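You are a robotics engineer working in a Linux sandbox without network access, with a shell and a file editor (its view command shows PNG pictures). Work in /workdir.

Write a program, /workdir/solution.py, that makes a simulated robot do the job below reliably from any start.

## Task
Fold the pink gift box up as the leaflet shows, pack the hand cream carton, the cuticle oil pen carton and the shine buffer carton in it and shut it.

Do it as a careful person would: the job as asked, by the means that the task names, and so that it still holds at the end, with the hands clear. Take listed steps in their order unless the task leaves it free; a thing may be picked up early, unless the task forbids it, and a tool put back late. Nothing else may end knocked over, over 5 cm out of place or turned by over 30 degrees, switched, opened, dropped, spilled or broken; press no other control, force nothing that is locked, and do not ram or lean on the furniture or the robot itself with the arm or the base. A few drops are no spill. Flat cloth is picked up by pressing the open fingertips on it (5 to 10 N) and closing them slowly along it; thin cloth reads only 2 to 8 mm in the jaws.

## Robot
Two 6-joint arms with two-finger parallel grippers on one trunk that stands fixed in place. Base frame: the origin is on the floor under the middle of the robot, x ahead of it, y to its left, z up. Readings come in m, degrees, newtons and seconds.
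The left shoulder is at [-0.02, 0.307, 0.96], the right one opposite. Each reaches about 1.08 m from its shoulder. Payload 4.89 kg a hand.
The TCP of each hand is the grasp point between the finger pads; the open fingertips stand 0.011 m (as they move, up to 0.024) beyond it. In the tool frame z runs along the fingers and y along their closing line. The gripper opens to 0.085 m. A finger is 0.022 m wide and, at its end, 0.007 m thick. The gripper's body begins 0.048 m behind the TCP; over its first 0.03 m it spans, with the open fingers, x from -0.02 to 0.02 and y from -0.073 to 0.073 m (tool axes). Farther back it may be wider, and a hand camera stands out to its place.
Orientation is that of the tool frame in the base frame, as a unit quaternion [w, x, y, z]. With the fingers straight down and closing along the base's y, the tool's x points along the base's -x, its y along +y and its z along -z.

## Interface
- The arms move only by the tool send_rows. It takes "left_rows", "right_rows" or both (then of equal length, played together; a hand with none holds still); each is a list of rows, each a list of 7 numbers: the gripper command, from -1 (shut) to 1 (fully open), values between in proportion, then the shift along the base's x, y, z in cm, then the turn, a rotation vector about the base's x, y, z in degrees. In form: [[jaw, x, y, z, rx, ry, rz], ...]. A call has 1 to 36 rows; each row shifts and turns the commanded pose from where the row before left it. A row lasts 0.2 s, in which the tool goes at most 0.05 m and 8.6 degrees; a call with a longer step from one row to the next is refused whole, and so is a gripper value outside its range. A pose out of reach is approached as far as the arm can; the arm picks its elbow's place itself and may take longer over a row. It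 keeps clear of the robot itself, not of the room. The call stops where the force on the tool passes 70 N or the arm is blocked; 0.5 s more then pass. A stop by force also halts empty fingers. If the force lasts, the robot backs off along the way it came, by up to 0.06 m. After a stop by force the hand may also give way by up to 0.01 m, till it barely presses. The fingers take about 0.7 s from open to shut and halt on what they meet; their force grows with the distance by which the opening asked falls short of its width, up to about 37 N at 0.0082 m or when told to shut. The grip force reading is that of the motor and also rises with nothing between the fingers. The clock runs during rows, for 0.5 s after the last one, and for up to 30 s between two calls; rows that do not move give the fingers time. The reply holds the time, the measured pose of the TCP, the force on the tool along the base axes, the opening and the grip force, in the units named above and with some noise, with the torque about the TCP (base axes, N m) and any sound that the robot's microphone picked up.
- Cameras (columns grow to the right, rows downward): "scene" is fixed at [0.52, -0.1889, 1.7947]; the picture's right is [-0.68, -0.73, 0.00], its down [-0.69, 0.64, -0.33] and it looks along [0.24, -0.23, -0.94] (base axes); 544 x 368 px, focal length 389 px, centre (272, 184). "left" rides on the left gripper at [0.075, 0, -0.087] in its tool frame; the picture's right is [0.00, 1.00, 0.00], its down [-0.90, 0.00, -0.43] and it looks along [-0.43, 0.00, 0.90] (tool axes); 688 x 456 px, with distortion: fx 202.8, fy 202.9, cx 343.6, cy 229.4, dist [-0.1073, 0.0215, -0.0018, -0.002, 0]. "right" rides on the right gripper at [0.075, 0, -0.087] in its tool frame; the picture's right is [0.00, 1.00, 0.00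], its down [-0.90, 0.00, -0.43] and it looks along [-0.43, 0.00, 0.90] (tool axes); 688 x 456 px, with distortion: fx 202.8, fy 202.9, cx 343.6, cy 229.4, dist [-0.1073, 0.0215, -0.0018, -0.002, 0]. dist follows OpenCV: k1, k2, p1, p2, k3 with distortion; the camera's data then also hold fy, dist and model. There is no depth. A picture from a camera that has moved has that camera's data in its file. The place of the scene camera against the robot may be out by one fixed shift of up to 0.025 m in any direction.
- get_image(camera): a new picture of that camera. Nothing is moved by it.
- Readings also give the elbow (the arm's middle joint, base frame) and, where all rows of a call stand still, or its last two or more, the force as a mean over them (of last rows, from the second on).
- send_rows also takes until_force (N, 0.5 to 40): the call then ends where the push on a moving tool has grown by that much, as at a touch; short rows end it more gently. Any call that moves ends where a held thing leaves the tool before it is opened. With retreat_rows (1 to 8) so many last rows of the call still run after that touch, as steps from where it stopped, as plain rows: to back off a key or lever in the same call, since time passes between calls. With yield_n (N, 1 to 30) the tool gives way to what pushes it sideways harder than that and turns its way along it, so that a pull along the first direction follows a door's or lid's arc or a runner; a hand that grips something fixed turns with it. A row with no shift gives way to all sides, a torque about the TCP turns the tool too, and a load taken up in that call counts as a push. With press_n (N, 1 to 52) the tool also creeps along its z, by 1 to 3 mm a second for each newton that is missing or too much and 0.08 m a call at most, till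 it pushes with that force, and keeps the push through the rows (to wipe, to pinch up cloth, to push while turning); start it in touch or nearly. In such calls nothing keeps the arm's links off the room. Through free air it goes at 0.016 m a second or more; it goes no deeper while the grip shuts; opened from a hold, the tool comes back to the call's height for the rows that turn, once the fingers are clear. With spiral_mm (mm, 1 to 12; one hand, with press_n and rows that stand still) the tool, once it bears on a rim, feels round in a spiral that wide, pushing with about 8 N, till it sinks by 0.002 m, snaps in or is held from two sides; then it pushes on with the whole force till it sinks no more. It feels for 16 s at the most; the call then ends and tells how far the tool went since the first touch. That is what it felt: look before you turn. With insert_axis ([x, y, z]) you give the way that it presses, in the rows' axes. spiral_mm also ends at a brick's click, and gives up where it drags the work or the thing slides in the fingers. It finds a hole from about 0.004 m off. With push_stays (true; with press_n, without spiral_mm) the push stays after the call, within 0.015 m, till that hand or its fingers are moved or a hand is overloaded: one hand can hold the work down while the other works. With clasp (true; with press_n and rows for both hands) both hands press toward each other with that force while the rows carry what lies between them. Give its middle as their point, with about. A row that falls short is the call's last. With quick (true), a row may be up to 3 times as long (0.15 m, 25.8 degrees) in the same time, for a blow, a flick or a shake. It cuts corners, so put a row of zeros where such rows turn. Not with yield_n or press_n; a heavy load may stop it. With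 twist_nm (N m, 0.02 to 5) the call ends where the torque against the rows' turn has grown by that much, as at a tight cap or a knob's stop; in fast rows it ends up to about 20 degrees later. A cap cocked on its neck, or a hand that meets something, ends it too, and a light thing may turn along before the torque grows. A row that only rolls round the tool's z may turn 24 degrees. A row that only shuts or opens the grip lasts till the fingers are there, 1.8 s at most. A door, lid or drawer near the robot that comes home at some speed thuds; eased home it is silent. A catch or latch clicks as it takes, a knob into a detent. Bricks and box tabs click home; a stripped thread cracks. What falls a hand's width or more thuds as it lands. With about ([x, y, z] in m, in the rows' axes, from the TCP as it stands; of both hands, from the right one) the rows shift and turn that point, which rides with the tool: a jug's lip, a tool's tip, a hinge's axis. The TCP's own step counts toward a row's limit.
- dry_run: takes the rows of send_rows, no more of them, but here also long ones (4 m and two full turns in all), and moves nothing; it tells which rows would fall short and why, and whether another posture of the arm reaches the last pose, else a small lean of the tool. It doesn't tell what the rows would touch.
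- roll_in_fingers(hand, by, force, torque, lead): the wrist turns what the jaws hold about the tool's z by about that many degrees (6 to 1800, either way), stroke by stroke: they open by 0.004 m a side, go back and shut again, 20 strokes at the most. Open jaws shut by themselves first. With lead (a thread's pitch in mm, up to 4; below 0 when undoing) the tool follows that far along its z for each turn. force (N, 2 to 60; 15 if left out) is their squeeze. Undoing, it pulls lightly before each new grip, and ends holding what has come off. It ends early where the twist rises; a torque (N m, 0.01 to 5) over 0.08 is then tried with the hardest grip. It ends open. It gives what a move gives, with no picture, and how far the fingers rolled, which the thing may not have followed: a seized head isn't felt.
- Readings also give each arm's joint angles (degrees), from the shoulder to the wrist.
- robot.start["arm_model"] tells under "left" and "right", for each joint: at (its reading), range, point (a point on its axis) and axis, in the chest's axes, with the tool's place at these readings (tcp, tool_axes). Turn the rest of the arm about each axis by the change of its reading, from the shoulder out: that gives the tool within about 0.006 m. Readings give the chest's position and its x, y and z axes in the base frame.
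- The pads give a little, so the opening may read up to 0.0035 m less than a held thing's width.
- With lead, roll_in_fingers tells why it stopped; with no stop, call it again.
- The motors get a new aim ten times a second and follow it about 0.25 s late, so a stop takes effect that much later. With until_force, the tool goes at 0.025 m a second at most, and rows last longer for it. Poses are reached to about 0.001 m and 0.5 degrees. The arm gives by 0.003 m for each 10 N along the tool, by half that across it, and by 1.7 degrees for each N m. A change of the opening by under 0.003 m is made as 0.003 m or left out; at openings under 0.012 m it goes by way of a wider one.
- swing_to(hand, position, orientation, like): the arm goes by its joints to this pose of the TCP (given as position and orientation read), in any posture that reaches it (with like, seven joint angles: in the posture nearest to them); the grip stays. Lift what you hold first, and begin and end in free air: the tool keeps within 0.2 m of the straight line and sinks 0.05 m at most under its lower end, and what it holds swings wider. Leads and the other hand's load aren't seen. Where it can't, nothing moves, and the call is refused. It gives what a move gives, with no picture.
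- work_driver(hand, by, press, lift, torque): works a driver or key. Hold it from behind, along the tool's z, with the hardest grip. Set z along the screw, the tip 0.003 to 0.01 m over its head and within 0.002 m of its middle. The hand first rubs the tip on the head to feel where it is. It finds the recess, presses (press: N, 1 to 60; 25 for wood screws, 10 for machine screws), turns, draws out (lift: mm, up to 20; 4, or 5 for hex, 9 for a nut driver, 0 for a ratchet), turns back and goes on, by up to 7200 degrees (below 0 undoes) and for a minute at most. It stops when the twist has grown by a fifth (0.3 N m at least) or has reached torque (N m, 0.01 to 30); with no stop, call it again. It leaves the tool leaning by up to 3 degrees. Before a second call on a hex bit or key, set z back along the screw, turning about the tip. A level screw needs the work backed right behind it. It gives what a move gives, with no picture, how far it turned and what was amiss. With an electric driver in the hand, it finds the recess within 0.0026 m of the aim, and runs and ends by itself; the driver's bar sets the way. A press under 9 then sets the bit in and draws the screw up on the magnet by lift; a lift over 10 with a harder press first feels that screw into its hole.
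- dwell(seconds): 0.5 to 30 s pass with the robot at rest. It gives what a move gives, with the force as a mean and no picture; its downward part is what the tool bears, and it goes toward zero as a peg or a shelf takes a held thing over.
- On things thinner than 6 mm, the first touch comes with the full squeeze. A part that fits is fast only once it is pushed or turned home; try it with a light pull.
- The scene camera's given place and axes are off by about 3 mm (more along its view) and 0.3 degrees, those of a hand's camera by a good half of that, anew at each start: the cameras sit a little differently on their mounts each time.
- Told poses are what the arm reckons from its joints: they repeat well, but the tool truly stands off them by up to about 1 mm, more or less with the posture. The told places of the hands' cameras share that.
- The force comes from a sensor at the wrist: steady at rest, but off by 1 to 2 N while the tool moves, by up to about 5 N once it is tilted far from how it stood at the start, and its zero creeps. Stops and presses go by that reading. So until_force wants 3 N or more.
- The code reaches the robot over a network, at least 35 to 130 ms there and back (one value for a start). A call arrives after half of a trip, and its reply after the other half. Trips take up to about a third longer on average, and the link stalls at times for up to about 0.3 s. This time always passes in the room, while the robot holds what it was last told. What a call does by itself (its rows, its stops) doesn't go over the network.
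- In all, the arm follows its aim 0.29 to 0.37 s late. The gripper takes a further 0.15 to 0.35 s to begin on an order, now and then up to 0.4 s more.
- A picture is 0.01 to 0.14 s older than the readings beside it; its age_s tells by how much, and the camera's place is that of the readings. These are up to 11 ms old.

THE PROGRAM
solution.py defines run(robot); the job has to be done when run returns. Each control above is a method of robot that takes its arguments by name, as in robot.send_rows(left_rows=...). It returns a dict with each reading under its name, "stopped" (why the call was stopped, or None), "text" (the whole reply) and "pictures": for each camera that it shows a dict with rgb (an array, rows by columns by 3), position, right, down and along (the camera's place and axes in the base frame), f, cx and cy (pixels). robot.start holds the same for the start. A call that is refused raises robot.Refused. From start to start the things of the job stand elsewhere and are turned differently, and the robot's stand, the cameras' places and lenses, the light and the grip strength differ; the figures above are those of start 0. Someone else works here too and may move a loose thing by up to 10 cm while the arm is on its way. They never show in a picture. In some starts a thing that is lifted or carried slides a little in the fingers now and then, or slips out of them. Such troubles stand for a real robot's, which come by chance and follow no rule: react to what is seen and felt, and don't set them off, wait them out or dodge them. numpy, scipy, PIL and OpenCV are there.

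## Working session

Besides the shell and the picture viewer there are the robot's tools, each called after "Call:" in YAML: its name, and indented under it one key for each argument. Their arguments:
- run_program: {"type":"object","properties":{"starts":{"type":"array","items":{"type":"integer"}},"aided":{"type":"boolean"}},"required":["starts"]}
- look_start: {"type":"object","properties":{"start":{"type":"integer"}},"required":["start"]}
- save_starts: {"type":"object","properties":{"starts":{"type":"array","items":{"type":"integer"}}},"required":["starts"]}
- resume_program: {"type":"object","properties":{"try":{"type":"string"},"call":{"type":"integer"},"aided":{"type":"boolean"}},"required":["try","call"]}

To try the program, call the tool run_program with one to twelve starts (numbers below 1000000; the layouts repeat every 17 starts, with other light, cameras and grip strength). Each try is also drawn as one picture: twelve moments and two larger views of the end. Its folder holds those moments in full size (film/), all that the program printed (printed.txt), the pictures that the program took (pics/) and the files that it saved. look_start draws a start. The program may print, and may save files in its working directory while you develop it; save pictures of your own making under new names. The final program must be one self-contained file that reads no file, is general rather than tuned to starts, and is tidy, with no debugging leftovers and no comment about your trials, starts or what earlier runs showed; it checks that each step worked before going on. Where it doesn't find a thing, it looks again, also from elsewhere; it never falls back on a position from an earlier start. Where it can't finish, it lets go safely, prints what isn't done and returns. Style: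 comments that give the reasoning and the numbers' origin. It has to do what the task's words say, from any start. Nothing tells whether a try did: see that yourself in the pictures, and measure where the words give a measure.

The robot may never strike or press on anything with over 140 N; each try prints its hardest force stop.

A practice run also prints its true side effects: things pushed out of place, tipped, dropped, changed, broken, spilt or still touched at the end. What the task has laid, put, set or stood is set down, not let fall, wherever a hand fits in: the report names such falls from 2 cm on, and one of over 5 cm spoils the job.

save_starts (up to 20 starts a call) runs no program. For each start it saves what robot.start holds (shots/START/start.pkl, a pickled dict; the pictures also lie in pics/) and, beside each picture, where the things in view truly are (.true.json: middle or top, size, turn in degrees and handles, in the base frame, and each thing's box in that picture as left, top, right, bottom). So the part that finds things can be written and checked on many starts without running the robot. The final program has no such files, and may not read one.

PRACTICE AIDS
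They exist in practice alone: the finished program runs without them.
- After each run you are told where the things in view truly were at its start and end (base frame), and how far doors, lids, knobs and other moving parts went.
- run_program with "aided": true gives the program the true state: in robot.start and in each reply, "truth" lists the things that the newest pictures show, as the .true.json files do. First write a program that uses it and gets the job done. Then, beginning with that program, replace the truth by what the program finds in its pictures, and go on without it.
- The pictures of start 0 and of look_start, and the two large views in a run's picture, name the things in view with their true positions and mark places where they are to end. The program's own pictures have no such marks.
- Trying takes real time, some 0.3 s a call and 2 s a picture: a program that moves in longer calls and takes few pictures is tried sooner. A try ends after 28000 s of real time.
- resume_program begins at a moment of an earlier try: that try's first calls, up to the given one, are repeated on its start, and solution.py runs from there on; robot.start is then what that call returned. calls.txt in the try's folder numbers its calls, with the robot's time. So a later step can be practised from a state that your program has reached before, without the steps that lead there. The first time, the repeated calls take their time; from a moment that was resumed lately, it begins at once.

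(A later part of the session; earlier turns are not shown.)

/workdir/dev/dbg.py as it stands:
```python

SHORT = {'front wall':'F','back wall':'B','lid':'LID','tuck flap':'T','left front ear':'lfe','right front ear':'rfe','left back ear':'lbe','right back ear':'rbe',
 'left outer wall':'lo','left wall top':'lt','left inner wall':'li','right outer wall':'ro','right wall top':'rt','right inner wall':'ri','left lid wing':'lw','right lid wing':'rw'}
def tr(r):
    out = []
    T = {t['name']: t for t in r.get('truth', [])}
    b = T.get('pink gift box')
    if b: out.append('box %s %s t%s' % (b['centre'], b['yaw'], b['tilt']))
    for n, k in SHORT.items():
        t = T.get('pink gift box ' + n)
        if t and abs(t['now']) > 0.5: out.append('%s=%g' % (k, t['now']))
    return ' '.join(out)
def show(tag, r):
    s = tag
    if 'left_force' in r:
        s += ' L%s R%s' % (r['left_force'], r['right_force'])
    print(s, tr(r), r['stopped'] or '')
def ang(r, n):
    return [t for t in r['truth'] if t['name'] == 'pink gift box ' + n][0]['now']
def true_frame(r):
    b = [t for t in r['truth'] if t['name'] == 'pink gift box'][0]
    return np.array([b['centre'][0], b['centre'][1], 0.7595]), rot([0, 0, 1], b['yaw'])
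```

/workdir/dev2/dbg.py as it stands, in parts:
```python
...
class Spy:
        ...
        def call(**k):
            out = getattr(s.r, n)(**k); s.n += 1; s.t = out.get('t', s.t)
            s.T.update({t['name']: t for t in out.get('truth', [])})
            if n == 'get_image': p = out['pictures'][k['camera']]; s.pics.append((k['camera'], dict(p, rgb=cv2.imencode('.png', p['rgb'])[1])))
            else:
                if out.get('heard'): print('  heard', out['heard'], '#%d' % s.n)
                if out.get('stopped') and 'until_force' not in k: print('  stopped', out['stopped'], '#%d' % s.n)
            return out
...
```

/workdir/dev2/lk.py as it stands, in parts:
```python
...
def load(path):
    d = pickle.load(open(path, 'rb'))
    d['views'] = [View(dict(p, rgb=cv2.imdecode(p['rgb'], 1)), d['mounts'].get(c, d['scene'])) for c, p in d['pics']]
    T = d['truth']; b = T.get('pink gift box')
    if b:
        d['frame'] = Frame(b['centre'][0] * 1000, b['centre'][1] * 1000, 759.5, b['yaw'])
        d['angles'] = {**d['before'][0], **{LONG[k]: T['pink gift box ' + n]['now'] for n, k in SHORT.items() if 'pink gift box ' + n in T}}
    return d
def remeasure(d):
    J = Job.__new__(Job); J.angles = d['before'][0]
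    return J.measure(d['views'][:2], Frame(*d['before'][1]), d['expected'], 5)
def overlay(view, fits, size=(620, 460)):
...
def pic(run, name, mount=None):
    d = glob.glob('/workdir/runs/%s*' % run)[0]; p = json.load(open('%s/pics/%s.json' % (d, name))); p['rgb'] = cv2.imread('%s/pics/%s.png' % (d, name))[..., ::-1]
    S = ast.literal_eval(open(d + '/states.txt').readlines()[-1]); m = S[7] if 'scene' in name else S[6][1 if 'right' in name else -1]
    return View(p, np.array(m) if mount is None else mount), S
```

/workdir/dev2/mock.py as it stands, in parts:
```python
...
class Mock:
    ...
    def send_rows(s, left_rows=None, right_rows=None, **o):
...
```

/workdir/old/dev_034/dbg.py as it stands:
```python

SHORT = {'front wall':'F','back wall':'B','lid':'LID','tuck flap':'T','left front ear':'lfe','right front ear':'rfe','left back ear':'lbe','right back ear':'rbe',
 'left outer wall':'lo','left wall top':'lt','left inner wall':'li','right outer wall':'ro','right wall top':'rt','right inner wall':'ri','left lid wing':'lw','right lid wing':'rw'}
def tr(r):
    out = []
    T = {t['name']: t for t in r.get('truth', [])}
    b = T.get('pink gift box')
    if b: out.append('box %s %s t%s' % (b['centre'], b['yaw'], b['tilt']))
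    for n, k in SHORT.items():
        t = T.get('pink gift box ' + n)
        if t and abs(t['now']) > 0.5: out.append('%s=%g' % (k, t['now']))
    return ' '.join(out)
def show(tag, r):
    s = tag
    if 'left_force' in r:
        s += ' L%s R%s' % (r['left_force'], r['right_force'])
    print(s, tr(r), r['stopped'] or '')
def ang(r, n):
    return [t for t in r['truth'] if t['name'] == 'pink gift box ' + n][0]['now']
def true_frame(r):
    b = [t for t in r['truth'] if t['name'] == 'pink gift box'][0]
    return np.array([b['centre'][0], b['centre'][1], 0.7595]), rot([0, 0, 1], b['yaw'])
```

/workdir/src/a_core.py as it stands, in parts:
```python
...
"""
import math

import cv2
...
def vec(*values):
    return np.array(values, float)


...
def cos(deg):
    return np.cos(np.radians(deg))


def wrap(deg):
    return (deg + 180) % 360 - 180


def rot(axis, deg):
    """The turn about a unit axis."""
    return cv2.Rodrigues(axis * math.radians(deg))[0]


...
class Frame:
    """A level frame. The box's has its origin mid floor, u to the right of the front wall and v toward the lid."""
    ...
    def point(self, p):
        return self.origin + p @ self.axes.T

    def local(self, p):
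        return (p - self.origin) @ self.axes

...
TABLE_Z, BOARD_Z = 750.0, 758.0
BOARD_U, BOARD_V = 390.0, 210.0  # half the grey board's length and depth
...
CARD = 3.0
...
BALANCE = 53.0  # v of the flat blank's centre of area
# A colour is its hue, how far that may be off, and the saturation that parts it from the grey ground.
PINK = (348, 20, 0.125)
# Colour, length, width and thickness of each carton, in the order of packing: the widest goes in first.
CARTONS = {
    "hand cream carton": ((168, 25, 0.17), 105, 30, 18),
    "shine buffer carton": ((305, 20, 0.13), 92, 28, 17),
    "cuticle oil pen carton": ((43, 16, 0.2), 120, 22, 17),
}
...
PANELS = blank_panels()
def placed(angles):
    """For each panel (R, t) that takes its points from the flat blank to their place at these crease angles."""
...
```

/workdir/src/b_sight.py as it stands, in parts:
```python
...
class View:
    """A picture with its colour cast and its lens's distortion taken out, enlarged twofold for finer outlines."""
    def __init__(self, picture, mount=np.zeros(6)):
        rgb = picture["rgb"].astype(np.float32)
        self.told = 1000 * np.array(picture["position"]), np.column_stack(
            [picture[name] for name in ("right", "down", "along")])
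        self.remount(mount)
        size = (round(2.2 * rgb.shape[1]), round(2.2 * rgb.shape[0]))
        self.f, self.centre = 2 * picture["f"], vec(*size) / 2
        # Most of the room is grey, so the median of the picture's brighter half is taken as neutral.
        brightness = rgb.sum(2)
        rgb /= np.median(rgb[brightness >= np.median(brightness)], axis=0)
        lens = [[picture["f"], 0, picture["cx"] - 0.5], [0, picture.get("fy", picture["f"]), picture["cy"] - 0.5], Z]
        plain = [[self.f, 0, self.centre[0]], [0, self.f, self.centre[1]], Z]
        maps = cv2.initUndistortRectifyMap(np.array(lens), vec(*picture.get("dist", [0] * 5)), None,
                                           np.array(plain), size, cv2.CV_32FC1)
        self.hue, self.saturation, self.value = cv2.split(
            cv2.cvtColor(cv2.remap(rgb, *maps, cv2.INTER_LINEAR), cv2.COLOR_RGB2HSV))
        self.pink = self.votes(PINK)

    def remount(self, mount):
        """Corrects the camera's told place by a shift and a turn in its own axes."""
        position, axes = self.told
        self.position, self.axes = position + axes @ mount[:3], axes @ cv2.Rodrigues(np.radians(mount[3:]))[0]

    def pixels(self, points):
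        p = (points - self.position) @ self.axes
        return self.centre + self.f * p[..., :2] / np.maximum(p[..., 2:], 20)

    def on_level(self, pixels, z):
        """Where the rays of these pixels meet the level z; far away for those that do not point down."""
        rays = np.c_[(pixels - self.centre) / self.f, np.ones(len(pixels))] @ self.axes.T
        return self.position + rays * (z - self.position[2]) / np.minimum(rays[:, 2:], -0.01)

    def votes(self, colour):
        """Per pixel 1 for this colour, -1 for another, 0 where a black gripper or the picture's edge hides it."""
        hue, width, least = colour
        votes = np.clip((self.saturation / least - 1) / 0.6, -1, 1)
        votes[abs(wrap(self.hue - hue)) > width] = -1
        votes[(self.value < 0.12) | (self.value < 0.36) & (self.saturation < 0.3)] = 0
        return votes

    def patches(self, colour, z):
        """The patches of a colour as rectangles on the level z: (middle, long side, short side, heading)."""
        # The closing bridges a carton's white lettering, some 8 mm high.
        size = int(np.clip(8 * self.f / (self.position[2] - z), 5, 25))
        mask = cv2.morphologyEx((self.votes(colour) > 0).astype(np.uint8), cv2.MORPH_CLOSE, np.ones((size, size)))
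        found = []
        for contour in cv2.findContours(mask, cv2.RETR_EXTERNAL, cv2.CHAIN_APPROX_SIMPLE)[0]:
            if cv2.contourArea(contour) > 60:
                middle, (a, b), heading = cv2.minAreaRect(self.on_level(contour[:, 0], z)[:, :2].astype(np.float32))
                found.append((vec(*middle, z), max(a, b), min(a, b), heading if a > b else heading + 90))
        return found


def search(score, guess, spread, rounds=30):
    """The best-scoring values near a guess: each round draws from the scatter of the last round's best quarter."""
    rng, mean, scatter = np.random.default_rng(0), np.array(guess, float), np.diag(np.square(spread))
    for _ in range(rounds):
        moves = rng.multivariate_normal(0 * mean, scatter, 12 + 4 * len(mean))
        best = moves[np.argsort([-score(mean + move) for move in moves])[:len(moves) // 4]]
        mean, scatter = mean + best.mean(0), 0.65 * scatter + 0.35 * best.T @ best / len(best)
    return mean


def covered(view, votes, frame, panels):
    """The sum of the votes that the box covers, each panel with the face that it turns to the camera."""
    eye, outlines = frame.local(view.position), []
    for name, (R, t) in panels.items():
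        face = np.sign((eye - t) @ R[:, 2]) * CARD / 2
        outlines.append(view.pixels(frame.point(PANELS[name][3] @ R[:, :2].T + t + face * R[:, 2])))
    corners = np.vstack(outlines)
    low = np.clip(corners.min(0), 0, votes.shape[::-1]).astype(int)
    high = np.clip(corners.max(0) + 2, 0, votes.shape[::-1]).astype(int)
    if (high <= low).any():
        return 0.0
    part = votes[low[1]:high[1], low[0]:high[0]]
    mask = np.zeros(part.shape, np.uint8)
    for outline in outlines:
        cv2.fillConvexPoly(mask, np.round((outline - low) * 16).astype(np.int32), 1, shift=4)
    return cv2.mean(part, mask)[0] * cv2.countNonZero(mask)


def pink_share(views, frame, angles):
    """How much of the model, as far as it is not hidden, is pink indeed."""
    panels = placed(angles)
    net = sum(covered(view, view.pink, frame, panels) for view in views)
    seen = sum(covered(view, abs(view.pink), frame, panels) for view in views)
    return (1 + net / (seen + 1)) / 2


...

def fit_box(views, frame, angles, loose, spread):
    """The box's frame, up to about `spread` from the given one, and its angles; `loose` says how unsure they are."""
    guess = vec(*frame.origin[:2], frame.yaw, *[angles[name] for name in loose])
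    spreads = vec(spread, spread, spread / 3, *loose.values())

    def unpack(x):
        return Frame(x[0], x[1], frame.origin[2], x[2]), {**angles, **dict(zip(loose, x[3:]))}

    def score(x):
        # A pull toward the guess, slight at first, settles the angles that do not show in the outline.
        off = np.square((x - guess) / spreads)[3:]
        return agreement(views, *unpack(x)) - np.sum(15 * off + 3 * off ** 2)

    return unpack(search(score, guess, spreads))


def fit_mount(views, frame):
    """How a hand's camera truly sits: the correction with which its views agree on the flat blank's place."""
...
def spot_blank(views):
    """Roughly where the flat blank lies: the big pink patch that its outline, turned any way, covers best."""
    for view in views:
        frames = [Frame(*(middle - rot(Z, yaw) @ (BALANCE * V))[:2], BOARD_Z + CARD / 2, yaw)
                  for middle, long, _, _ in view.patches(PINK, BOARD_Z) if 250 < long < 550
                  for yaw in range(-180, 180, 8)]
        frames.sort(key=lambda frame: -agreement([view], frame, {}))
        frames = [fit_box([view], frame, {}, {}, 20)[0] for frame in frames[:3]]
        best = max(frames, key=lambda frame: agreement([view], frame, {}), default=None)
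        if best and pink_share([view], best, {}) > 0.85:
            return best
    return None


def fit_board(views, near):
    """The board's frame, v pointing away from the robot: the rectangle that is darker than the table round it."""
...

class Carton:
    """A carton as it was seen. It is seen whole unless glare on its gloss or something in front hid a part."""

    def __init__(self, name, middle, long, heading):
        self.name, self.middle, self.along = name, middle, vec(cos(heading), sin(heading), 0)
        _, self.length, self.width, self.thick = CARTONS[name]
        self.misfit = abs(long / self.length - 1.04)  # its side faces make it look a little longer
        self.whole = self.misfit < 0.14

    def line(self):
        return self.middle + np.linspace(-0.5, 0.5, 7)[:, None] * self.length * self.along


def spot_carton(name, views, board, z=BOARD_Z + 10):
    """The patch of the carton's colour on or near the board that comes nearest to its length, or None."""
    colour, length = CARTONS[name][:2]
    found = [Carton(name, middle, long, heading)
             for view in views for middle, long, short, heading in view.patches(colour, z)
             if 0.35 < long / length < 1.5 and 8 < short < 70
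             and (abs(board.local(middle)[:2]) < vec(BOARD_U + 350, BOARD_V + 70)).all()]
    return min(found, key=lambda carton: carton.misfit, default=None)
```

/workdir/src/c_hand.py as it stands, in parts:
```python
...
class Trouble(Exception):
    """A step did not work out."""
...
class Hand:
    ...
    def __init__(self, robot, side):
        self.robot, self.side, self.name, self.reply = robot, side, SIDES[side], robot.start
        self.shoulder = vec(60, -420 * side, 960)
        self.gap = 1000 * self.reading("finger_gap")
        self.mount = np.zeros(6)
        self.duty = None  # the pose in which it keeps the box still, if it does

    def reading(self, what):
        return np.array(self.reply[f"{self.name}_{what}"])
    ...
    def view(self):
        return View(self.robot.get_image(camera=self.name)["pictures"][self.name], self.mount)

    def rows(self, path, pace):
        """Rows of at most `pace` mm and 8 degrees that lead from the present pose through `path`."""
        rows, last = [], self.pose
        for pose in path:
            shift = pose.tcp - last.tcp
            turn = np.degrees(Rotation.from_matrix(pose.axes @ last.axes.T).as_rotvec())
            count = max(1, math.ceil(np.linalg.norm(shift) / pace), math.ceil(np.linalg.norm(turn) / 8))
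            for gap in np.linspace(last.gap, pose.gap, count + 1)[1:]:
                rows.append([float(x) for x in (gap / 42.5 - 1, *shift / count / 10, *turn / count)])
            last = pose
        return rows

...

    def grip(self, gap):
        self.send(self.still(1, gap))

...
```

Call:
resume_program:
  try: "040_start16"
  call: 409
  aided: true

```text
start 16: the program crashed; ended at 933 s after 20 calls; force stops 0; side effects: gift lid is still touched; gift left side is still touched; gift left roll is still touched; picture: runs/041_start16/film.png
truly, at the start (base frame, m): pink gift box middle [0.825, -0.271, 0.759], turned 21.0 degrees; hand cream carton middle [0.711, 0.099, 0.766], turned 143.0 degrees; pink gift box inside top [0.823, -0.268, 0.761], turned 21.0 degrees; cuticle oil pen carton middle [0.849, -0.711, 0.761], turned -4.0 degrees; shine buffer carton middle [0.719, -0.571, 0.766], turned 120.0 degrees; pink gift box tuck flap middle [0.738, -0.049, 0.759], turned to -0.0 degrees (shut 90.0, open 0.0); pink gift box left lid wing middle [0.673, -0.156, 0.759], turned to 0.0 degrees (shut 90.0, open 0.0); pink gift box left inner wall middle [0.652, -0.339, 0.759], turned to -0.0 degrees (shut 90.0, open 0.0); pink gift box lid middle [0.766, -0.12, 0.759], turned to -0.0 degrees (shut 90.0, open 0.0); pink gift box left wall top middle [0.683, -0.327, 0.759], turned to -0.0 degrees (shut 90.0, open 0.0); pink gift box left front ear middle [0.754, -0.386, 0.759], turned to -0.0 degrees (shut 90.0, open 0.0); pink gift box left back ear middle [0.695, -0.235, 0.759], turned to 0.0 degrees (shut 90.0, open 0.0); pink gift box left outer wall middle [0.714, -0.315, 0.759], turned to -0.0 degrees (shut 90.0,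 open 0.0); pink gift box back wall middle [0.795, -0.195, 0.759], turned to -0.0 degrees (shut 90.0, open 0.0); pink gift box right lid wing middle [0.858, -0.084, 0.759], turned to 0.0 degrees (shut 90.0, open 0.0)
truly, at the end (base frame, m): pink gift box middle [0.723, -0.148, 0.759], turned -87.0 degrees; hand cream carton middle [0.757, -0.144, 0.77], turned 93.0 degrees; cuticle oil pen carton middle [0.697, -0.148, 0.772], turned 94.0 degrees; shine buffer carton middle [0.721, -0.145, 0.769], turned -87.0 degrees; pink gift box tuck flap middle [0.677, -0.15, 0.846], turned to 98.6 degrees (shut 90.0, open 0.0); pink gift box left wall top middle [0.718, -0.063, 0.82], turned to 89.8 degrees (shut 90.0, open 0.0); pink gift box left lid wing middle [0.715, -0.073, 0.827], turned to 95.6 degrees (shut 90.0, open 0.0); pink gift box left front ear middle [0.686, -0.065, 0.791], turned to 90.0 degrees (shut 90.0, open 0.0); pink gift box left outer wall middle [0.718, -0.06, 0.79], turned to 90.3 degrees (shut 90.0, open 0.0); pink gift box lid middle [0.73, -0.147, 0.846], turned to 58.6 degrees (shut 90.0, open 0.0); pink gift box front wall middle [0.668, -0.151, 0.789], turned to 83.7 degrees (shut 90.0, open 0.0); pink gift box right lid wing middle [0.723, -0.221, 0.827], turned to 98.8 degrees (shut 90.0, open 0.0); pink gift box right wall top middle [0.728, -0.233, 0.821], turned to 89.1 degrees (shut 90.0, open 0.0); pink gift box right front ear middle [0.696, -0.235, 0.791], turned to 89.4 degrees (shut 90.0, open 0.0); pink gift box right inner wall middle [0.728, -0.229, 0.791], turned to 90.2 degrees (shut 90.0, open 0.0); pink gift box right outer wall middle [0.728, -0.236, 0.79], turned to 89.5 degrees (shut 90.0, open 0.0)
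truly, parts that move: pink gift box tuck flap turns from 90 (shut) to 0 (open) degrees: -0 at the start, -0.3 to 107.9 on the way, 98.6 at the end; pink gift box left lid wing turns from 90 (shut) to 0 (open) degrees: 0 at the start, 0 to 169.4 on the way, 95.6 at the end; pink gift box left inner wall turns from 90 (shut) to 0 (open) degrees: -0 at the start, -0.5 to 110.2 on the way, 88.2 at the end; pink gift box lid turns from 90 (shut) to 0 (open) degrees: -0 at the start, -30.4 to 62.5 on the way, 58.6 at the end; pink gift box left wall top turns from 90 (shut) to 0 (open) degrees: -0 at the start, -0.3 to 92 on the way, 89.8 at the end; pink gift box left front ear turns from 90 (shut) to 0 (open) degrees: -0 at the start, -9.3 to 90 on the way, 90 at the end; pink gift box left back ear turns from 90 (shut) to 0 (open) degrees: 0 at the start, -31.3 to 90 on the way, 90 at the end; pink gift box left outer wall turns from 90 (shut) to 0 (open) degrees: -0 at the start, -0 to 90.4 on the way, 90.3 at the end
start F 90 B 91 LID 49 T 54 box [0.723, -0.148, 0.759] -87.0 [1.3 1.1 0.1] gap 55.5/54.8 grip 0
T91 F 90 B 90 LID 51 T 82 box [0.723, -0.148, 0.759] -87.0 [ 0.1 -1.4  0.9] gap 43.1/43.1 grip 1
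T113 F 90 B 89 LID 53 T 104 box [0.723, -0.148, 0.759] -87.0 [-1.2 -2.9  1.8] gap 36.0/35.7 grip 2
L59 F 90 B 89 LID 59 T 104 box [0.723, -0.148, 0.759] -87.0 [-0.2 -4.   4.9] gap 36.0/35.7 grip 1
L65 F 91 B 91 LID 57 T 108 box [0.723, -0.148, 0.759] -87.0 [-0.8 -0.7 19.1] gap 41.2/35.7 grip 13
push66 F 84 B 90 LID 60 T 98 box [0.723, -0.148, 0.759] -87.0 [ 1.3  9.2 27.6] gap 67.9/62.0 grip 15
  stopped stopped in row 2 (right hand): the held thing left the tool; the commanded pose is now the measured one #429
Traceback (most recent call last):
  File "solution.py", line 1463, in run
    J.go(hand, push_lid(a), pace=5); rep('push%d' % a)
    ~~~~^^^^^^^^^^^^^^^^^^^^^^^^^^^
  File "solution.py", line 759, in go
    hand.move(*map(self.box.pose, path), pace=pace)
    ~~~~~~~~~^^^^^^^^^^^^^^^^^^^^^^^^^^^^^^^^^^^^^^
  File "solution.py", line 471, in move
    raise Trouble(f"the {self.name} hand did not get to its place: {stopped}")
<run_path>.Trouble: the right hand did not get to its place: stopped in row 2 (right hand): the held thing left the tool; the commanded pose is now the measured one
```

```bash
cd /workdir && cat > /tmp/t.py <<'E'
__name__='x'; exec(open('/workdir/dev2/lk.py').read())
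names=sorted(f.split('/')[-1][:-4] for f in glob.glob('/workdir/runs/040_start5/pics/0[01]*_right.png'))[1:5]; print(names)
F=Frame(774,-352,759.5,-105); vs=[pic('040_start5',n,np.zeros(6))[0] for n in names]
print([round(pink_share([v],F,{}),2) for v in vs])
ims=[]
for v in vs:
    ims.append(overlay(v,[(F,{})],(480,340)))
    v.value=v.value*0+(v.pink+1)*0.7; v.saturation=v.saturation*0; ims.append(overlay(v,[(F,{})],(480,340)))
cv2.imwrite('/tmp/a.png',np.vstack([np.hstack(ims[2::2]),np.hstack(ims[3::2])]))
E
python3 /tmp/t.py
```

```text
['006_right', '009_right', '012_right', '014_right']
[0.94, 0.93, 0.94, 0.51]
```

View /tmp/a.png

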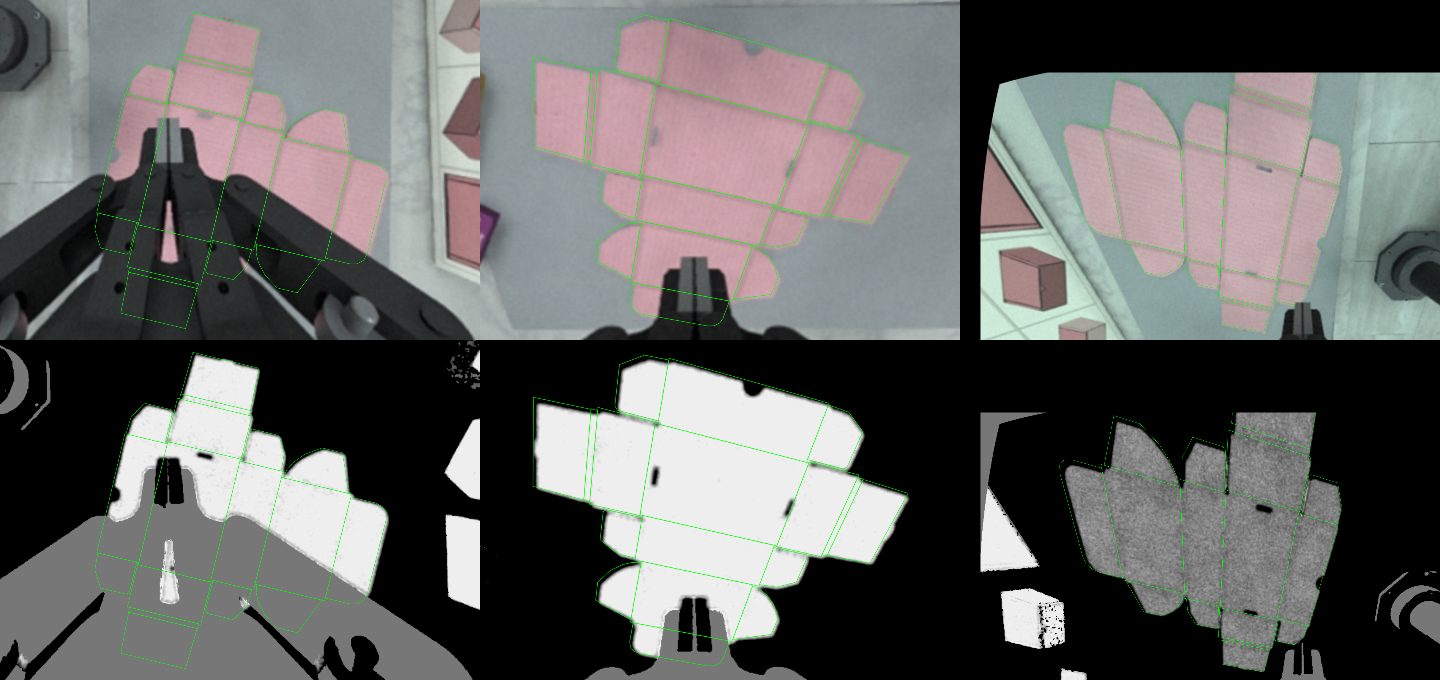

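```bash
cd /workdir && python3 - <<'E'
s=open('src/b_sight.py').read()
s=s.replace('''        # Most of the room is grey, so the median of the picture's brighter half is taken as neutral.
        brightness = rgb.sum(2)
        rgb /= np.median(rgb[brightness >= np.median(brightness)], axis=0)
''','''        # Most of the room is grey, so the picture's brighter half is taken as neutral, leaving out what is pinkish.
        brightness = rgb.sum(2)
        bright = cv2.blur(rgb, (5, 5))[brightness >= np.median(brightness)]
        redness = bright[:, 0] / bright[:, 1]
        rgb /= np.median(bright[redness < 1.1 * np.percentile(redness, 15)], axis=0)
''')
a=s.index("        hue, width, least = colour"); b=s.index("        votes[(self.value < 0.12)")
s=s[:a]+'''        hue, width, least = colour
        off = abs(wrap(self.hue - hue))
        votes = np.clip((self.saturation * cos(off) / least - 1) / 0.6, -1, 1)
        votes[(off - width) * self.saturation > 2.5] = -1  # the paler a pixel, the less certain its hue
'''+s[b:]
open('src/b_sight.py','w').write(s)
s=open('src/a_core.py').read()
s=s.replace("PINK = (348, 20, 0.125)","PINK = (348, 13, 0.11)").replace("(168, 25, 0.17)","(168, 16, 0.17)").replace("(305, 20, 0.13)","(305, 14, 0.13)").replace("(43, 16, 0.2)","(43, 11, 0.2)")
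open('src/a_core.py','w').write(s)
E
cat > dev2/ev.py <<'E'
__name__='x'; exec(open('/workdir/dev2/lk.py').read())
import os
cv2.setNumThreads(1)
if os.environ.get('SET'): exec(os.environ['SET'])
E={'left':[], 'right':[], 'both':[]}; A={}
for run in sys.argv[1:]:
    d=glob.glob('/workdir/runs/%s*'%run)[0]; looks=sorted(glob.glob(d+'/look*.pkl')); F=load(looks[0])['frame']; mounts={}
    for h,sl in (('right',slice(2,5)),('left',None)):
        names=sorted(f.split('/')[-1][:-4] for f in glob.glob(d+'/pics/*_%s.png'%h)); nums=[int(n[:3]) for n in names]
        if sl is None:
            allp=sorted(f.split('/')[-1][:-4] for f in glob.glob(d+'/pics/*.png')); i=next(i for i in range(len(allp)) if all(n.endswith('left') for n in allp[i:i+4])); names=allp[i+1:i+4]
        else: names=names[sl]
        vs=[pic(run,n,np.zeros(6))[0] for n in names]; mounts[h]=fit_mount(vs,fit_box(vs,F,{},{},3)[0]); print(run,h,mounts[h][:3],np.round(mounts[h][3:]*10),[round(pink_share([v],F,{}),2) for v in vs])
    for p in looks[3::int(os.environ.get('STEP',1))]:
        k=load(p)
        if 'push' in k['what'] or not any(k['before'][0].values()): continue
        for v,(c,_) in zip(k['views'],k['pics']):
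            if c!='scene': v.remount(mounts[c])
        fit=remeasure(k); e=k['frame'].local(fit[0].origin)
        E['both' if len(k['views'])>1 else k['pics'][0][0]].append([e[0],e[1],wrap(fit[0].yaw-k['frame'].yaw)])
        for n in {*k['expected'],'back','front'}: A.setdefault(n,[]).append(fit[1][n]-k['angles'][n])
for c,e in E.items(): e=np.array(e); print(c,len(e),'mean',e.mean(0),'sd',e.std(0),'max',abs(e).max(0))
print({n:(round(np.mean(a)),round(np.max(np.abs(a)))) for n,a in A.items()})
E
time ( (python3 dev2/ev.py 040_start2 040_start5 040_start16 > /tmp/o1 2>&1) & (SET="PINK=(348,13,0.085)" python3 dev2/ev.py 040_start2 040_start5 040_start16 > /tmp/o2 2>&1); wait); cat /tmp/o1 /tmp/o2
```

```text
040_start2 right [ 0.8 -0.7  1.4] [ 0.  1. -2.] [0.97, 0.99, 0.99]
040_start2 left [0.3 1.6 2.7] [ 0. -1. -0.] [0.99, 1.0, 0.98]
040_start5 right [-1.4 -1.6 -1.3] [ 2. -2. -0.] [0.96, 0.98, 1.0]
040_start5 left [-0.6  0.6 -0.7] [0. 2. 1.] [1.0, 1.0, 0.99]
040_start16 right [ 0.9 -0.2 -0.2] [ 1. -0.  2.] [0.97, 1.0, 0.98]
040_start16 left [-3.6  1.7  1.8] [-0.  1. -1.] [0.99, 1.0, 0.95]
left 12 mean [-0.6  0.7 -0.1] sd [0.7 0.9 0.4] max [1.8 1.7 0.8]
right 23 mean [ 1.1 -0.5  0.1] sd [0.8 0.8 0.3] max [2.8 1.5 0.6]
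both 25 mean [0.1 0.4 0.1] sd [0.6 0.6 0.3] max [1.4 1.3 0.7]
{'front': (1, 7), 'back': (-1, 3), 'left front ear': (-1, 6), 'left back ear': (5, 13), 'right front ear': (1, 8), 'right back ear': (-4, 13), 'right outer': (2, 8), 'left outer': (0, 1), 'left top': (-6, 16), 'left inner': (-5, 9), 'right inner': (-8, 18), 'right top': (-6, 8), 'left wing': (6, 13), 'right wing': (-5, 9), 'lid': (0, 8), 'tuck': (2, 10)}
040_start2 right [1.1 0.2 2.7] [ 2.  1. -2.] [0.97, 0.99, 0.99]
040_start2 left [-0.5  1.3  3.2] [-1. -0. -0.] [0.99, 1.0, 0.98]
040_start5 right [-1.8 -1.2 -0.3] [ 3. -2. -0.] [0.96, 0.98, 0.99]
040_start5 left [-0.8  0.7  0.4] [1. 3. 2.] [1.0, 0.99, 0.99]
040_start16 right [1.1 0.4 0.9] [ 2. -0.  2.] [0.97, 1.0, 0.98]
040_start16 left [-3.3  1.8  2.7] [-0.  1. -0.] [0.99, 1.0, 0.95]
left 12 mean [-1.4  0.6 -0.2] sd [0.7 0.9 0.4] max [2.6 1.8 0.9]
right 23 mean [ 1.7 -0.4  0.1] sd [0.7 0.6 0.3] max [3.  1.4 0.7]
both 25 mean [0.3 0.4 0.2] sd [0.9 0.5 0.3] max [2.2 1.1 0.9]
{'back': (-1, 3), 'front': (0, 6), 'left front ear': (-1, 9), 'left back ear': (3, 10), 'right back ear': (1, 9), 'right front ear': (2, 7), 'right outer': (2, 6), 'left outer': (0, 1), 'left top': (0, 4), 'left inner': (-13, 17), 'right top': (-8, 20), 'right inner': (-19, 28), 'left wing': (8, 13), 'right wing': (-2, 2), 'lid': (1, 7), 'tuck': (1, 4)}
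real	3m22.913s
user	6m23.211s
sys	0m0.996s
```

```bash
cd /workdir && python3 - <<'E'
s=open('src/a_core.py').read()
s=s.replace("PINK = (348, 13, 0.11)","PINK = (348, 13, 0.115)").replace("import math\n","import itertools\nimport math\nimport re\n")
open('src/a_core.py','w').write(s)

s=open('src/c_hand.py').read()
s=s.replace("""        self.duty = None  # the pose in which it keeps the box still, if it does
""","""        self.duty = None  # the pose in which it keeps the box still, if it does
        self.carrying = False
""")
a=s.index("    def rows(self"); b=s.index("    def grip(self")
s=s[:a]+'''    def legs(self, path, pace):
        """For each pose of the path, the rows of at most `pace` mm and 8 degrees that lead on to it."""
        legs = []
        for last, pose in zip([self.pose, *path], path):
            shift = pose.tcp - last.tcp
            turn = np.degrees(Rotation.from_matrix(pose.axes @ last.axes.T).as_rotvec())
            count = max(1, math.ceil(np.linalg.norm(shift) / pace), math.ceil(np.linalg.norm(turn) / 8))
            legs.append([[float(x) for x in (gap / 42.5 - 1, *shift / count / 10, *turn / count)]
                         for gap in np.linspace(last.gap, pose.gap, count + 1)[1:]])
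        return legs

    def still(self, count, gap):
        return [[float(gap) / 42.5 - 1] + [0.0] * 6] * count

    def send(self, rows, **options):
        """Plays the rows, 36 to a call. Tells why they were stopped, if they were, and in which row."""
        for first in range(0, len(rows), 36):
            part = rows[first:first + 36]
            try:
                self.reply = self.robot.send_rows(**{f"{self.name}_rows": part}, **options)
            except self.robot.Refused as refusal:
                raise Trouble(f"a move of the {self.name} hand was refused: {refusal}") from refusal
            stopped = self.reply["stopped"]
            row = re.search(r"row (\\d+)", stopped or "")
            played = min(int(row[1]), len(part)) if row else len(part)
            self.gap = (part[played - 1][0] + 1) * 42.5
            if "out of reach" in self.reply["text"]:
                raise Trouble(f"a place was out of the {self.name} hand's reach")
            if stopped:
                return stopped, first + played
        return None, len(rows)

    def follow(self, path, pace, **options):
        """Goes through the path. Tells why it was stopped, if it was."""
        for _ in range(5):
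            legs = self.legs(path, pace)
            stopped, row = self.send(sum(legs, []), **options)
            # A panel that passes between the fingers counts as held, and the call ends where it comes free.
            if self.carrying or "left the tool" not in (stopped or ""):
                break
            path = path[np.searchsorted(np.cumsum([len(leg) for leg in legs]), row):]
        return stopped

    def move(self, *path, pace=40):
        stopped = self.follow(path, pace)
        if stopped:
            raise Trouble(f"the {self.name} hand did not get to its place: {stopped}")

    def feel(self, *path, force, pace=5):
        """Follows the path until the hand meets something with that force. Tells whether it did."""
        return bool(self.follow(path, pace, until_force=force))

    def press(self, direction, force, rows, path=(), stay=False):
        """Pushes in `direction` with `force`: for so many rows where it is, then along `path`."""
        stopped, _ = self.send(sum(self.legs(path, 3), self.still(rows, self.gap)), press_n=force,
                               insert_axis=[float(x) for x in direction], push_stays=stay)
        if stopped:
            raise Trouble(f"the {self.name} hand was stopped while pressing: {stopped}")

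'''+s[b:]
open('src/c_hand.py','w').write(s)

s=open('src/b_sight.py').read()
a=s.index("    def patches(self"); b=s.index("def search(")
s=s[:a]+'''    def patches(self, votes, z):
        """The patches with votes in favour, as rectangles on the level z: (middle, long side, short side, heading)."""
        found = []
        for contour in cv2.findContours((votes > 0).astype(np.uint8), cv2.RETR_EXTERNAL, cv2.CHAIN_APPROX_SIMPLE)[0]:
            if cv2.contourArea(contour) > 60:
                middle, (a, b), heading = cv2.minAreaRect(self.on_level(contour[:, 0], z)[:, :2].astype(np.float32))
                found.append((vec(*middle, z), max(a, b), min(a, b), heading if a > b else heading + 90))
        return found


'''+s[b:]
a=s.index("def covered("); b=s.index("def fit_box(")
s=s[:a]+'''def enclosed(votes, outlines):
    """The sum of the votes within convex outlines."""
    corners = np.vstack(outlines)
    low = np.clip(corners.min(0), 0, votes.shape[::-1]).astype(int)
    high = np.clip(corners.max(0) + 2, 0, votes.shape[::-1]).astype(int)
    if (high <= low).any():
        return 0.0
    part = votes[low[1]:high[1], low[0]:high[0]]
    mask = np.zeros(part.shape, np.uint8)
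    for outline in outlines:
        cv2.fillConvexPoly(mask, np.round((outline - low) * 16).astype(np.int32), 1, shift=4)
    return cv2.mean(part, mask)[0] * cv2.countNonZero(mask)


def box_outlines(view, frame, panels):
    """The panels in a picture, each with the face that it turns to the camera."""
    eye = frame.local(view.position)
    return [view.pixels(frame.point(PANELS[name][3] @ R[:, :2].T + t + np.sign((eye - t) @ R[:, 2]) * CARD / 2 * R[:, 2]))
            for name, (R, t) in panels.items()]


def agreement(views, frame, angles):
    panels = placed(angles)
    return sum(enclosed(view.pink, box_outlines(view, frame, panels)) for view in views)


def pink_share(views, frame, angles):
    """How much of the model, as far as it is not hidden, is pink indeed."""
    seen = sum(enclosed(abs(view.pink), box_outlines(view, frame, placed(angles))) for view in views)
    return (1 + agreement(views, frame, angles) / (seen + 1)) / 2


'''+s[b:]
s=s.replace("view.patches(PINK, BOARD_Z)","view.patches(view.pink, BOARD_Z)")
a=s.index("class Carton:")
s=s[:a]+'''class Carton:
    """A carton at a place. Its axes are along it, across it and up; it lies flat unless its width says otherwise."""

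    def __init__(self, name, middle, axes, width=None):
        self.name, self.middle, self.axes, self.along = name, middle, axes, axes[:, 0]
        self.colour, self.length, wide, self.thick = CARTONS[name]
        self.width, self.height = (self.thick, wide) if width and width < (wide + self.thick) / 2 else (wide, self.thick)
        self.match = 0.0  # its outline's overlap with its colour, from 0 to 1

    def line(self):
        return self.middle + np.linspace(-0.5, 0.5, 7)[:, None] * self.length * self.along

    def corners(self, margin=0):
        half = vec(self.length, self.width, self.height) / 2 + margin * vec(1, 1, 0)
        return self.middle + half * list(itertools.product((-1, 1), repeat=3)) @ self.axes.T

    def votes(self, view):
        """Its colour's votes, with its white lettering (8 mm high) bridged and the glare on its gloss left out."""
        size = int(np.clip(8 * view.f / (view.position[2] - self.middle[2]), 5, 31))
        votes = cv2.morphologyEx(view.votes(self.colour), cv2.MORPH_CLOSE, np.ones((size | 1, size | 1)))
        return np.where(view.value > 1.25, np.maximum(votes, 0), votes)

    def fitted(self, view, votes, spread):
        """The carton slid and turned to where its outline covers its colour best."""
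        def at(x):
            return Carton(self.name, self.middle + self.axes[:, :2] @ x[:2], self.axes @ rot(Z, x[2]), self.width)

        def outline(carton, margin=0):
            return [cv2.convexHull(view.pixels(carton.corners(margin)).astype(np.float32))[:, 0]]

        best = at(search(lambda x: enclosed(votes, outline(at(x))), np.zeros(3), spread, 16))
        inside, around = (enclosed(np.maximum(votes, 0), outline(best, margin)) for margin in (0, 20))
        best.match = inside / (enclosed(abs(votes), outline(best)) + around - inside + 1)
        return best


def spot_carton(name, view, ground, near=None, width=None):
    """The carton as a view shows it, or None. `ground` gives the height that it would lie on at a place, or None."""
    probe = Carton(name, vec(0, 0, BOARD_Z + 10), np.eye(3), width)
    votes, found = probe.votes(view), []
    for middle, long, short, heading in view.patches(votes, probe.middle[2]):
        if 0.35 < long / probe.length < 1.6 and 8 < short < 80 and ground(middle):
            middle[2] = ground(middle) + probe.height / 2
            spread = (6 + max(0, probe.length - long) / 2, 5, 5)
            found.append(Carton(name, middle, rot(Z, heading), width).fitted(view, votes, spread))
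    return best_carton(found, near)


def best_carton(found, near):
    """The best match; of like ones, that which is nearest to where it was."""
    return max((carton for carton in found if carton and carton.match > 0.3), default=None,
               key=lambda carton: carton.match - (np.linalg.norm(carton.middle - near.middle) / 1000 if near else 0))
'''
open('src/b_sight.py','w').write(s)
E
cat > /tmp/t.py <<'E'
__name__='x'; exec(open('/workdir/dev2/lk.py').read())
import time
def mkground(board):
    def ground(p):
        u,v,_=board.local(p)
        if abs(u)>BOARD_U+350 or not -BOARD_V-25<v<BOARD_V+70: return None
        return BOARD_Z if abs(u)<BOARD_U else TABLE_Z
    return ground
for st in range(17):
    d='/workdir/shots/%d/'%st; S=pickle.load(open(d+'start.pkl','rb')); out=[]
    scene=View(S['pictures']['scene']); b=spot_blank([scene]); board=fit_board([scene],b.point(BALANCE*V))
    for cam in ('scene','left','right'):
        v=View(S['pictures'][cam]); T=json.load(open(d+'pics/000_%s.true.json'%cam)); T={t['name']:t for t in (T if isinstance(T,list) else T['things'])}
        if cam=='scene': T0=T; off=b.origin[:2]-1000*np.array(T['pink gift box']['centre'][:2]) if 'pink gift box' in T else 0
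        for n in CARTONS:
            c=spot_carton(n,v,mkground(board)); t=T.get(n) or T0.get(n)
            if c: out.append('%s%s %.2f/%.0f'%(cam[0],n[0],c.match,np.linalg.norm(c.middle[:2]-(off if cam=='scene' else 0)-1000*np.array(t['centre'][:2])) if t else -1))
            elif cam=='scene': out.append('s%s NONE'%n[0])
    print(st,*out)
E
python3 /tmp/t.py
```

```text
0 sh 0.99/4 ss 0.97/5 sc 0.99/5 lh 0.97/2 ls 0.87/11 lc 0.99/3 rh 0.95/956 rs 0.97/12 rc 0.99/5
1 sh 0.98/1 ss 0.99/2 sc 0.98/1 lh 0.98/1 ls 0.97/5 lc 0.99/7 rh 0.98/11 rs 0.97/8 rc 0.99/5
2 sh 0.98/3 ss 0.95/5 sc 0.97/3 lh 0.99/3 ls 0.96/4 lc 0.99/3 rh 0.99/3 rs 0.98/3 rc 0.98/4
3 sh 0.96/5 ss 0.99/3 sc 0.97/5 lh 0.99/11 ls 0.99/8 lc 0.91/16 rh 0.98/16 rs 0.98/1 rc 0.71/7
4 sh 0.98/3 ss 0.98/3 sc 0.96/4 lh 0.99/2 ls 0.97/4 lc 0.99/4 rh 0.99/5 rs 0.98/2 rc 0.99/1
5 sh 0.98/3 ss 0.98/1 sc 0.99/0 lh 0.94/4 ls 0.99/20 lc 0.99/5 rh 0.96/8 rs 0.98/6 rc 0.99/5
6 sh 0.96/3 ss 0.97/4 sc 0.99/3 lh 0.99/1 ls 0.99/2 lc 0.99/3 rh 0.97/3 rc 1.00/815
7 sh 0.99/5 ss 0.95/5 sc 0.98/3 lh 0.99/0 ls 0.94/6 lc 0.98/3 rh 0.97/7 rc 0.64/3
8 sh 0.97/5 ss 0.98/6 sc 0.95/4 lh 0.99/3 ls 0.70/2 lc 0.99/9 rh 0.99/3 rc 0.99/2
9 sh 0.98/2 ss 0.98/2 sc 0.96/2 lh 0.99/1 ls 0.96/4 lc 0.99/2 rh 0.98/3 rs 0.98/4 rc 0.99/3
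10 sh 0.98/2 ss 0.97/4 sc 0.99/3 lh 0.85/8 ls 0.99/4 lc 0.99/4 rh 0.99/17 rs 0.97/6 rc 0.99/4
11 sh 0.98/3 ss 0.98/2 sc 0.99/2 lh 0.99/4 ls 0.98/2 lc 0.99/2 rh 0.96/5 rs 0.98/6 rc 0.95/4
12 sh 0.98/5 ss 0.97/5 sc 0.99/4 lh 0.99/1 ls 0.96/1 lc 0.99/1 rh 0.96/3 rs 0.97/2 rc 0.98/1
13 sh 0.98/4 ss 0.98/3 sc 0.99/3 lh 0.97/4 lc 0.98/4 rh 0.99/7 rs 0.98/5 rc 0.95/3
14 sh 0.99/3 ss 0.98/2 sc 0.98/2 lh 0.98/1 ls 0.97/3 lc 0.98/2 rh 0.99/15 rs 0.97/6 rc 0.99/10
15 sh 0.97/4 ss 0.98/3 sc 0.97/5 lh 0.99/4 ls 0.96/4 lc 0.92/26 rh 0.98/1 rs 0.98/2 rc 0.99/3
16 sh 0.94/3 ss 0.49/5 sc 0.90/7 lh 0.98/6 ls 0.98/3 lc 0.96/14 rh 0.90/12 rs 0.98/1 rc 0.96/2
```

```bash
cd /workdir && python3 - <<'E'
s=open('src/b_sight.py').read()
s=s.replace("""        best.match = inside / (enclosed(abs(votes), outline(best)) + around - inside + 1)
""","""        whole, seen = cv2.contourArea(outline(best)[0]), enclosed(abs(votes), outline(best))
        best.match = inside / (max(seen, (whole + seen) / 2) + around - inside + 1)  # what is hidden counts half
""")
open('src/b_sight.py','w').write(s)
E
python3 /tmp/t.py | tr ' ' '\n' | awk -F/ 'NF==2 && ($2>12 || $1<0.8) {printf "%s ", prev" "$0";"} {prev=$0}'
```

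```text
rs 0.65/12; lc 0.90/16; rh 0.95/16; rc 0.53/7; ls 0.99/20; rc 0.60/3; ls 0.68/2; lh 0.65/8; rh 0.97/17; rh 0.98/15; lc 0.92/26; lc 0.96/14; 
```

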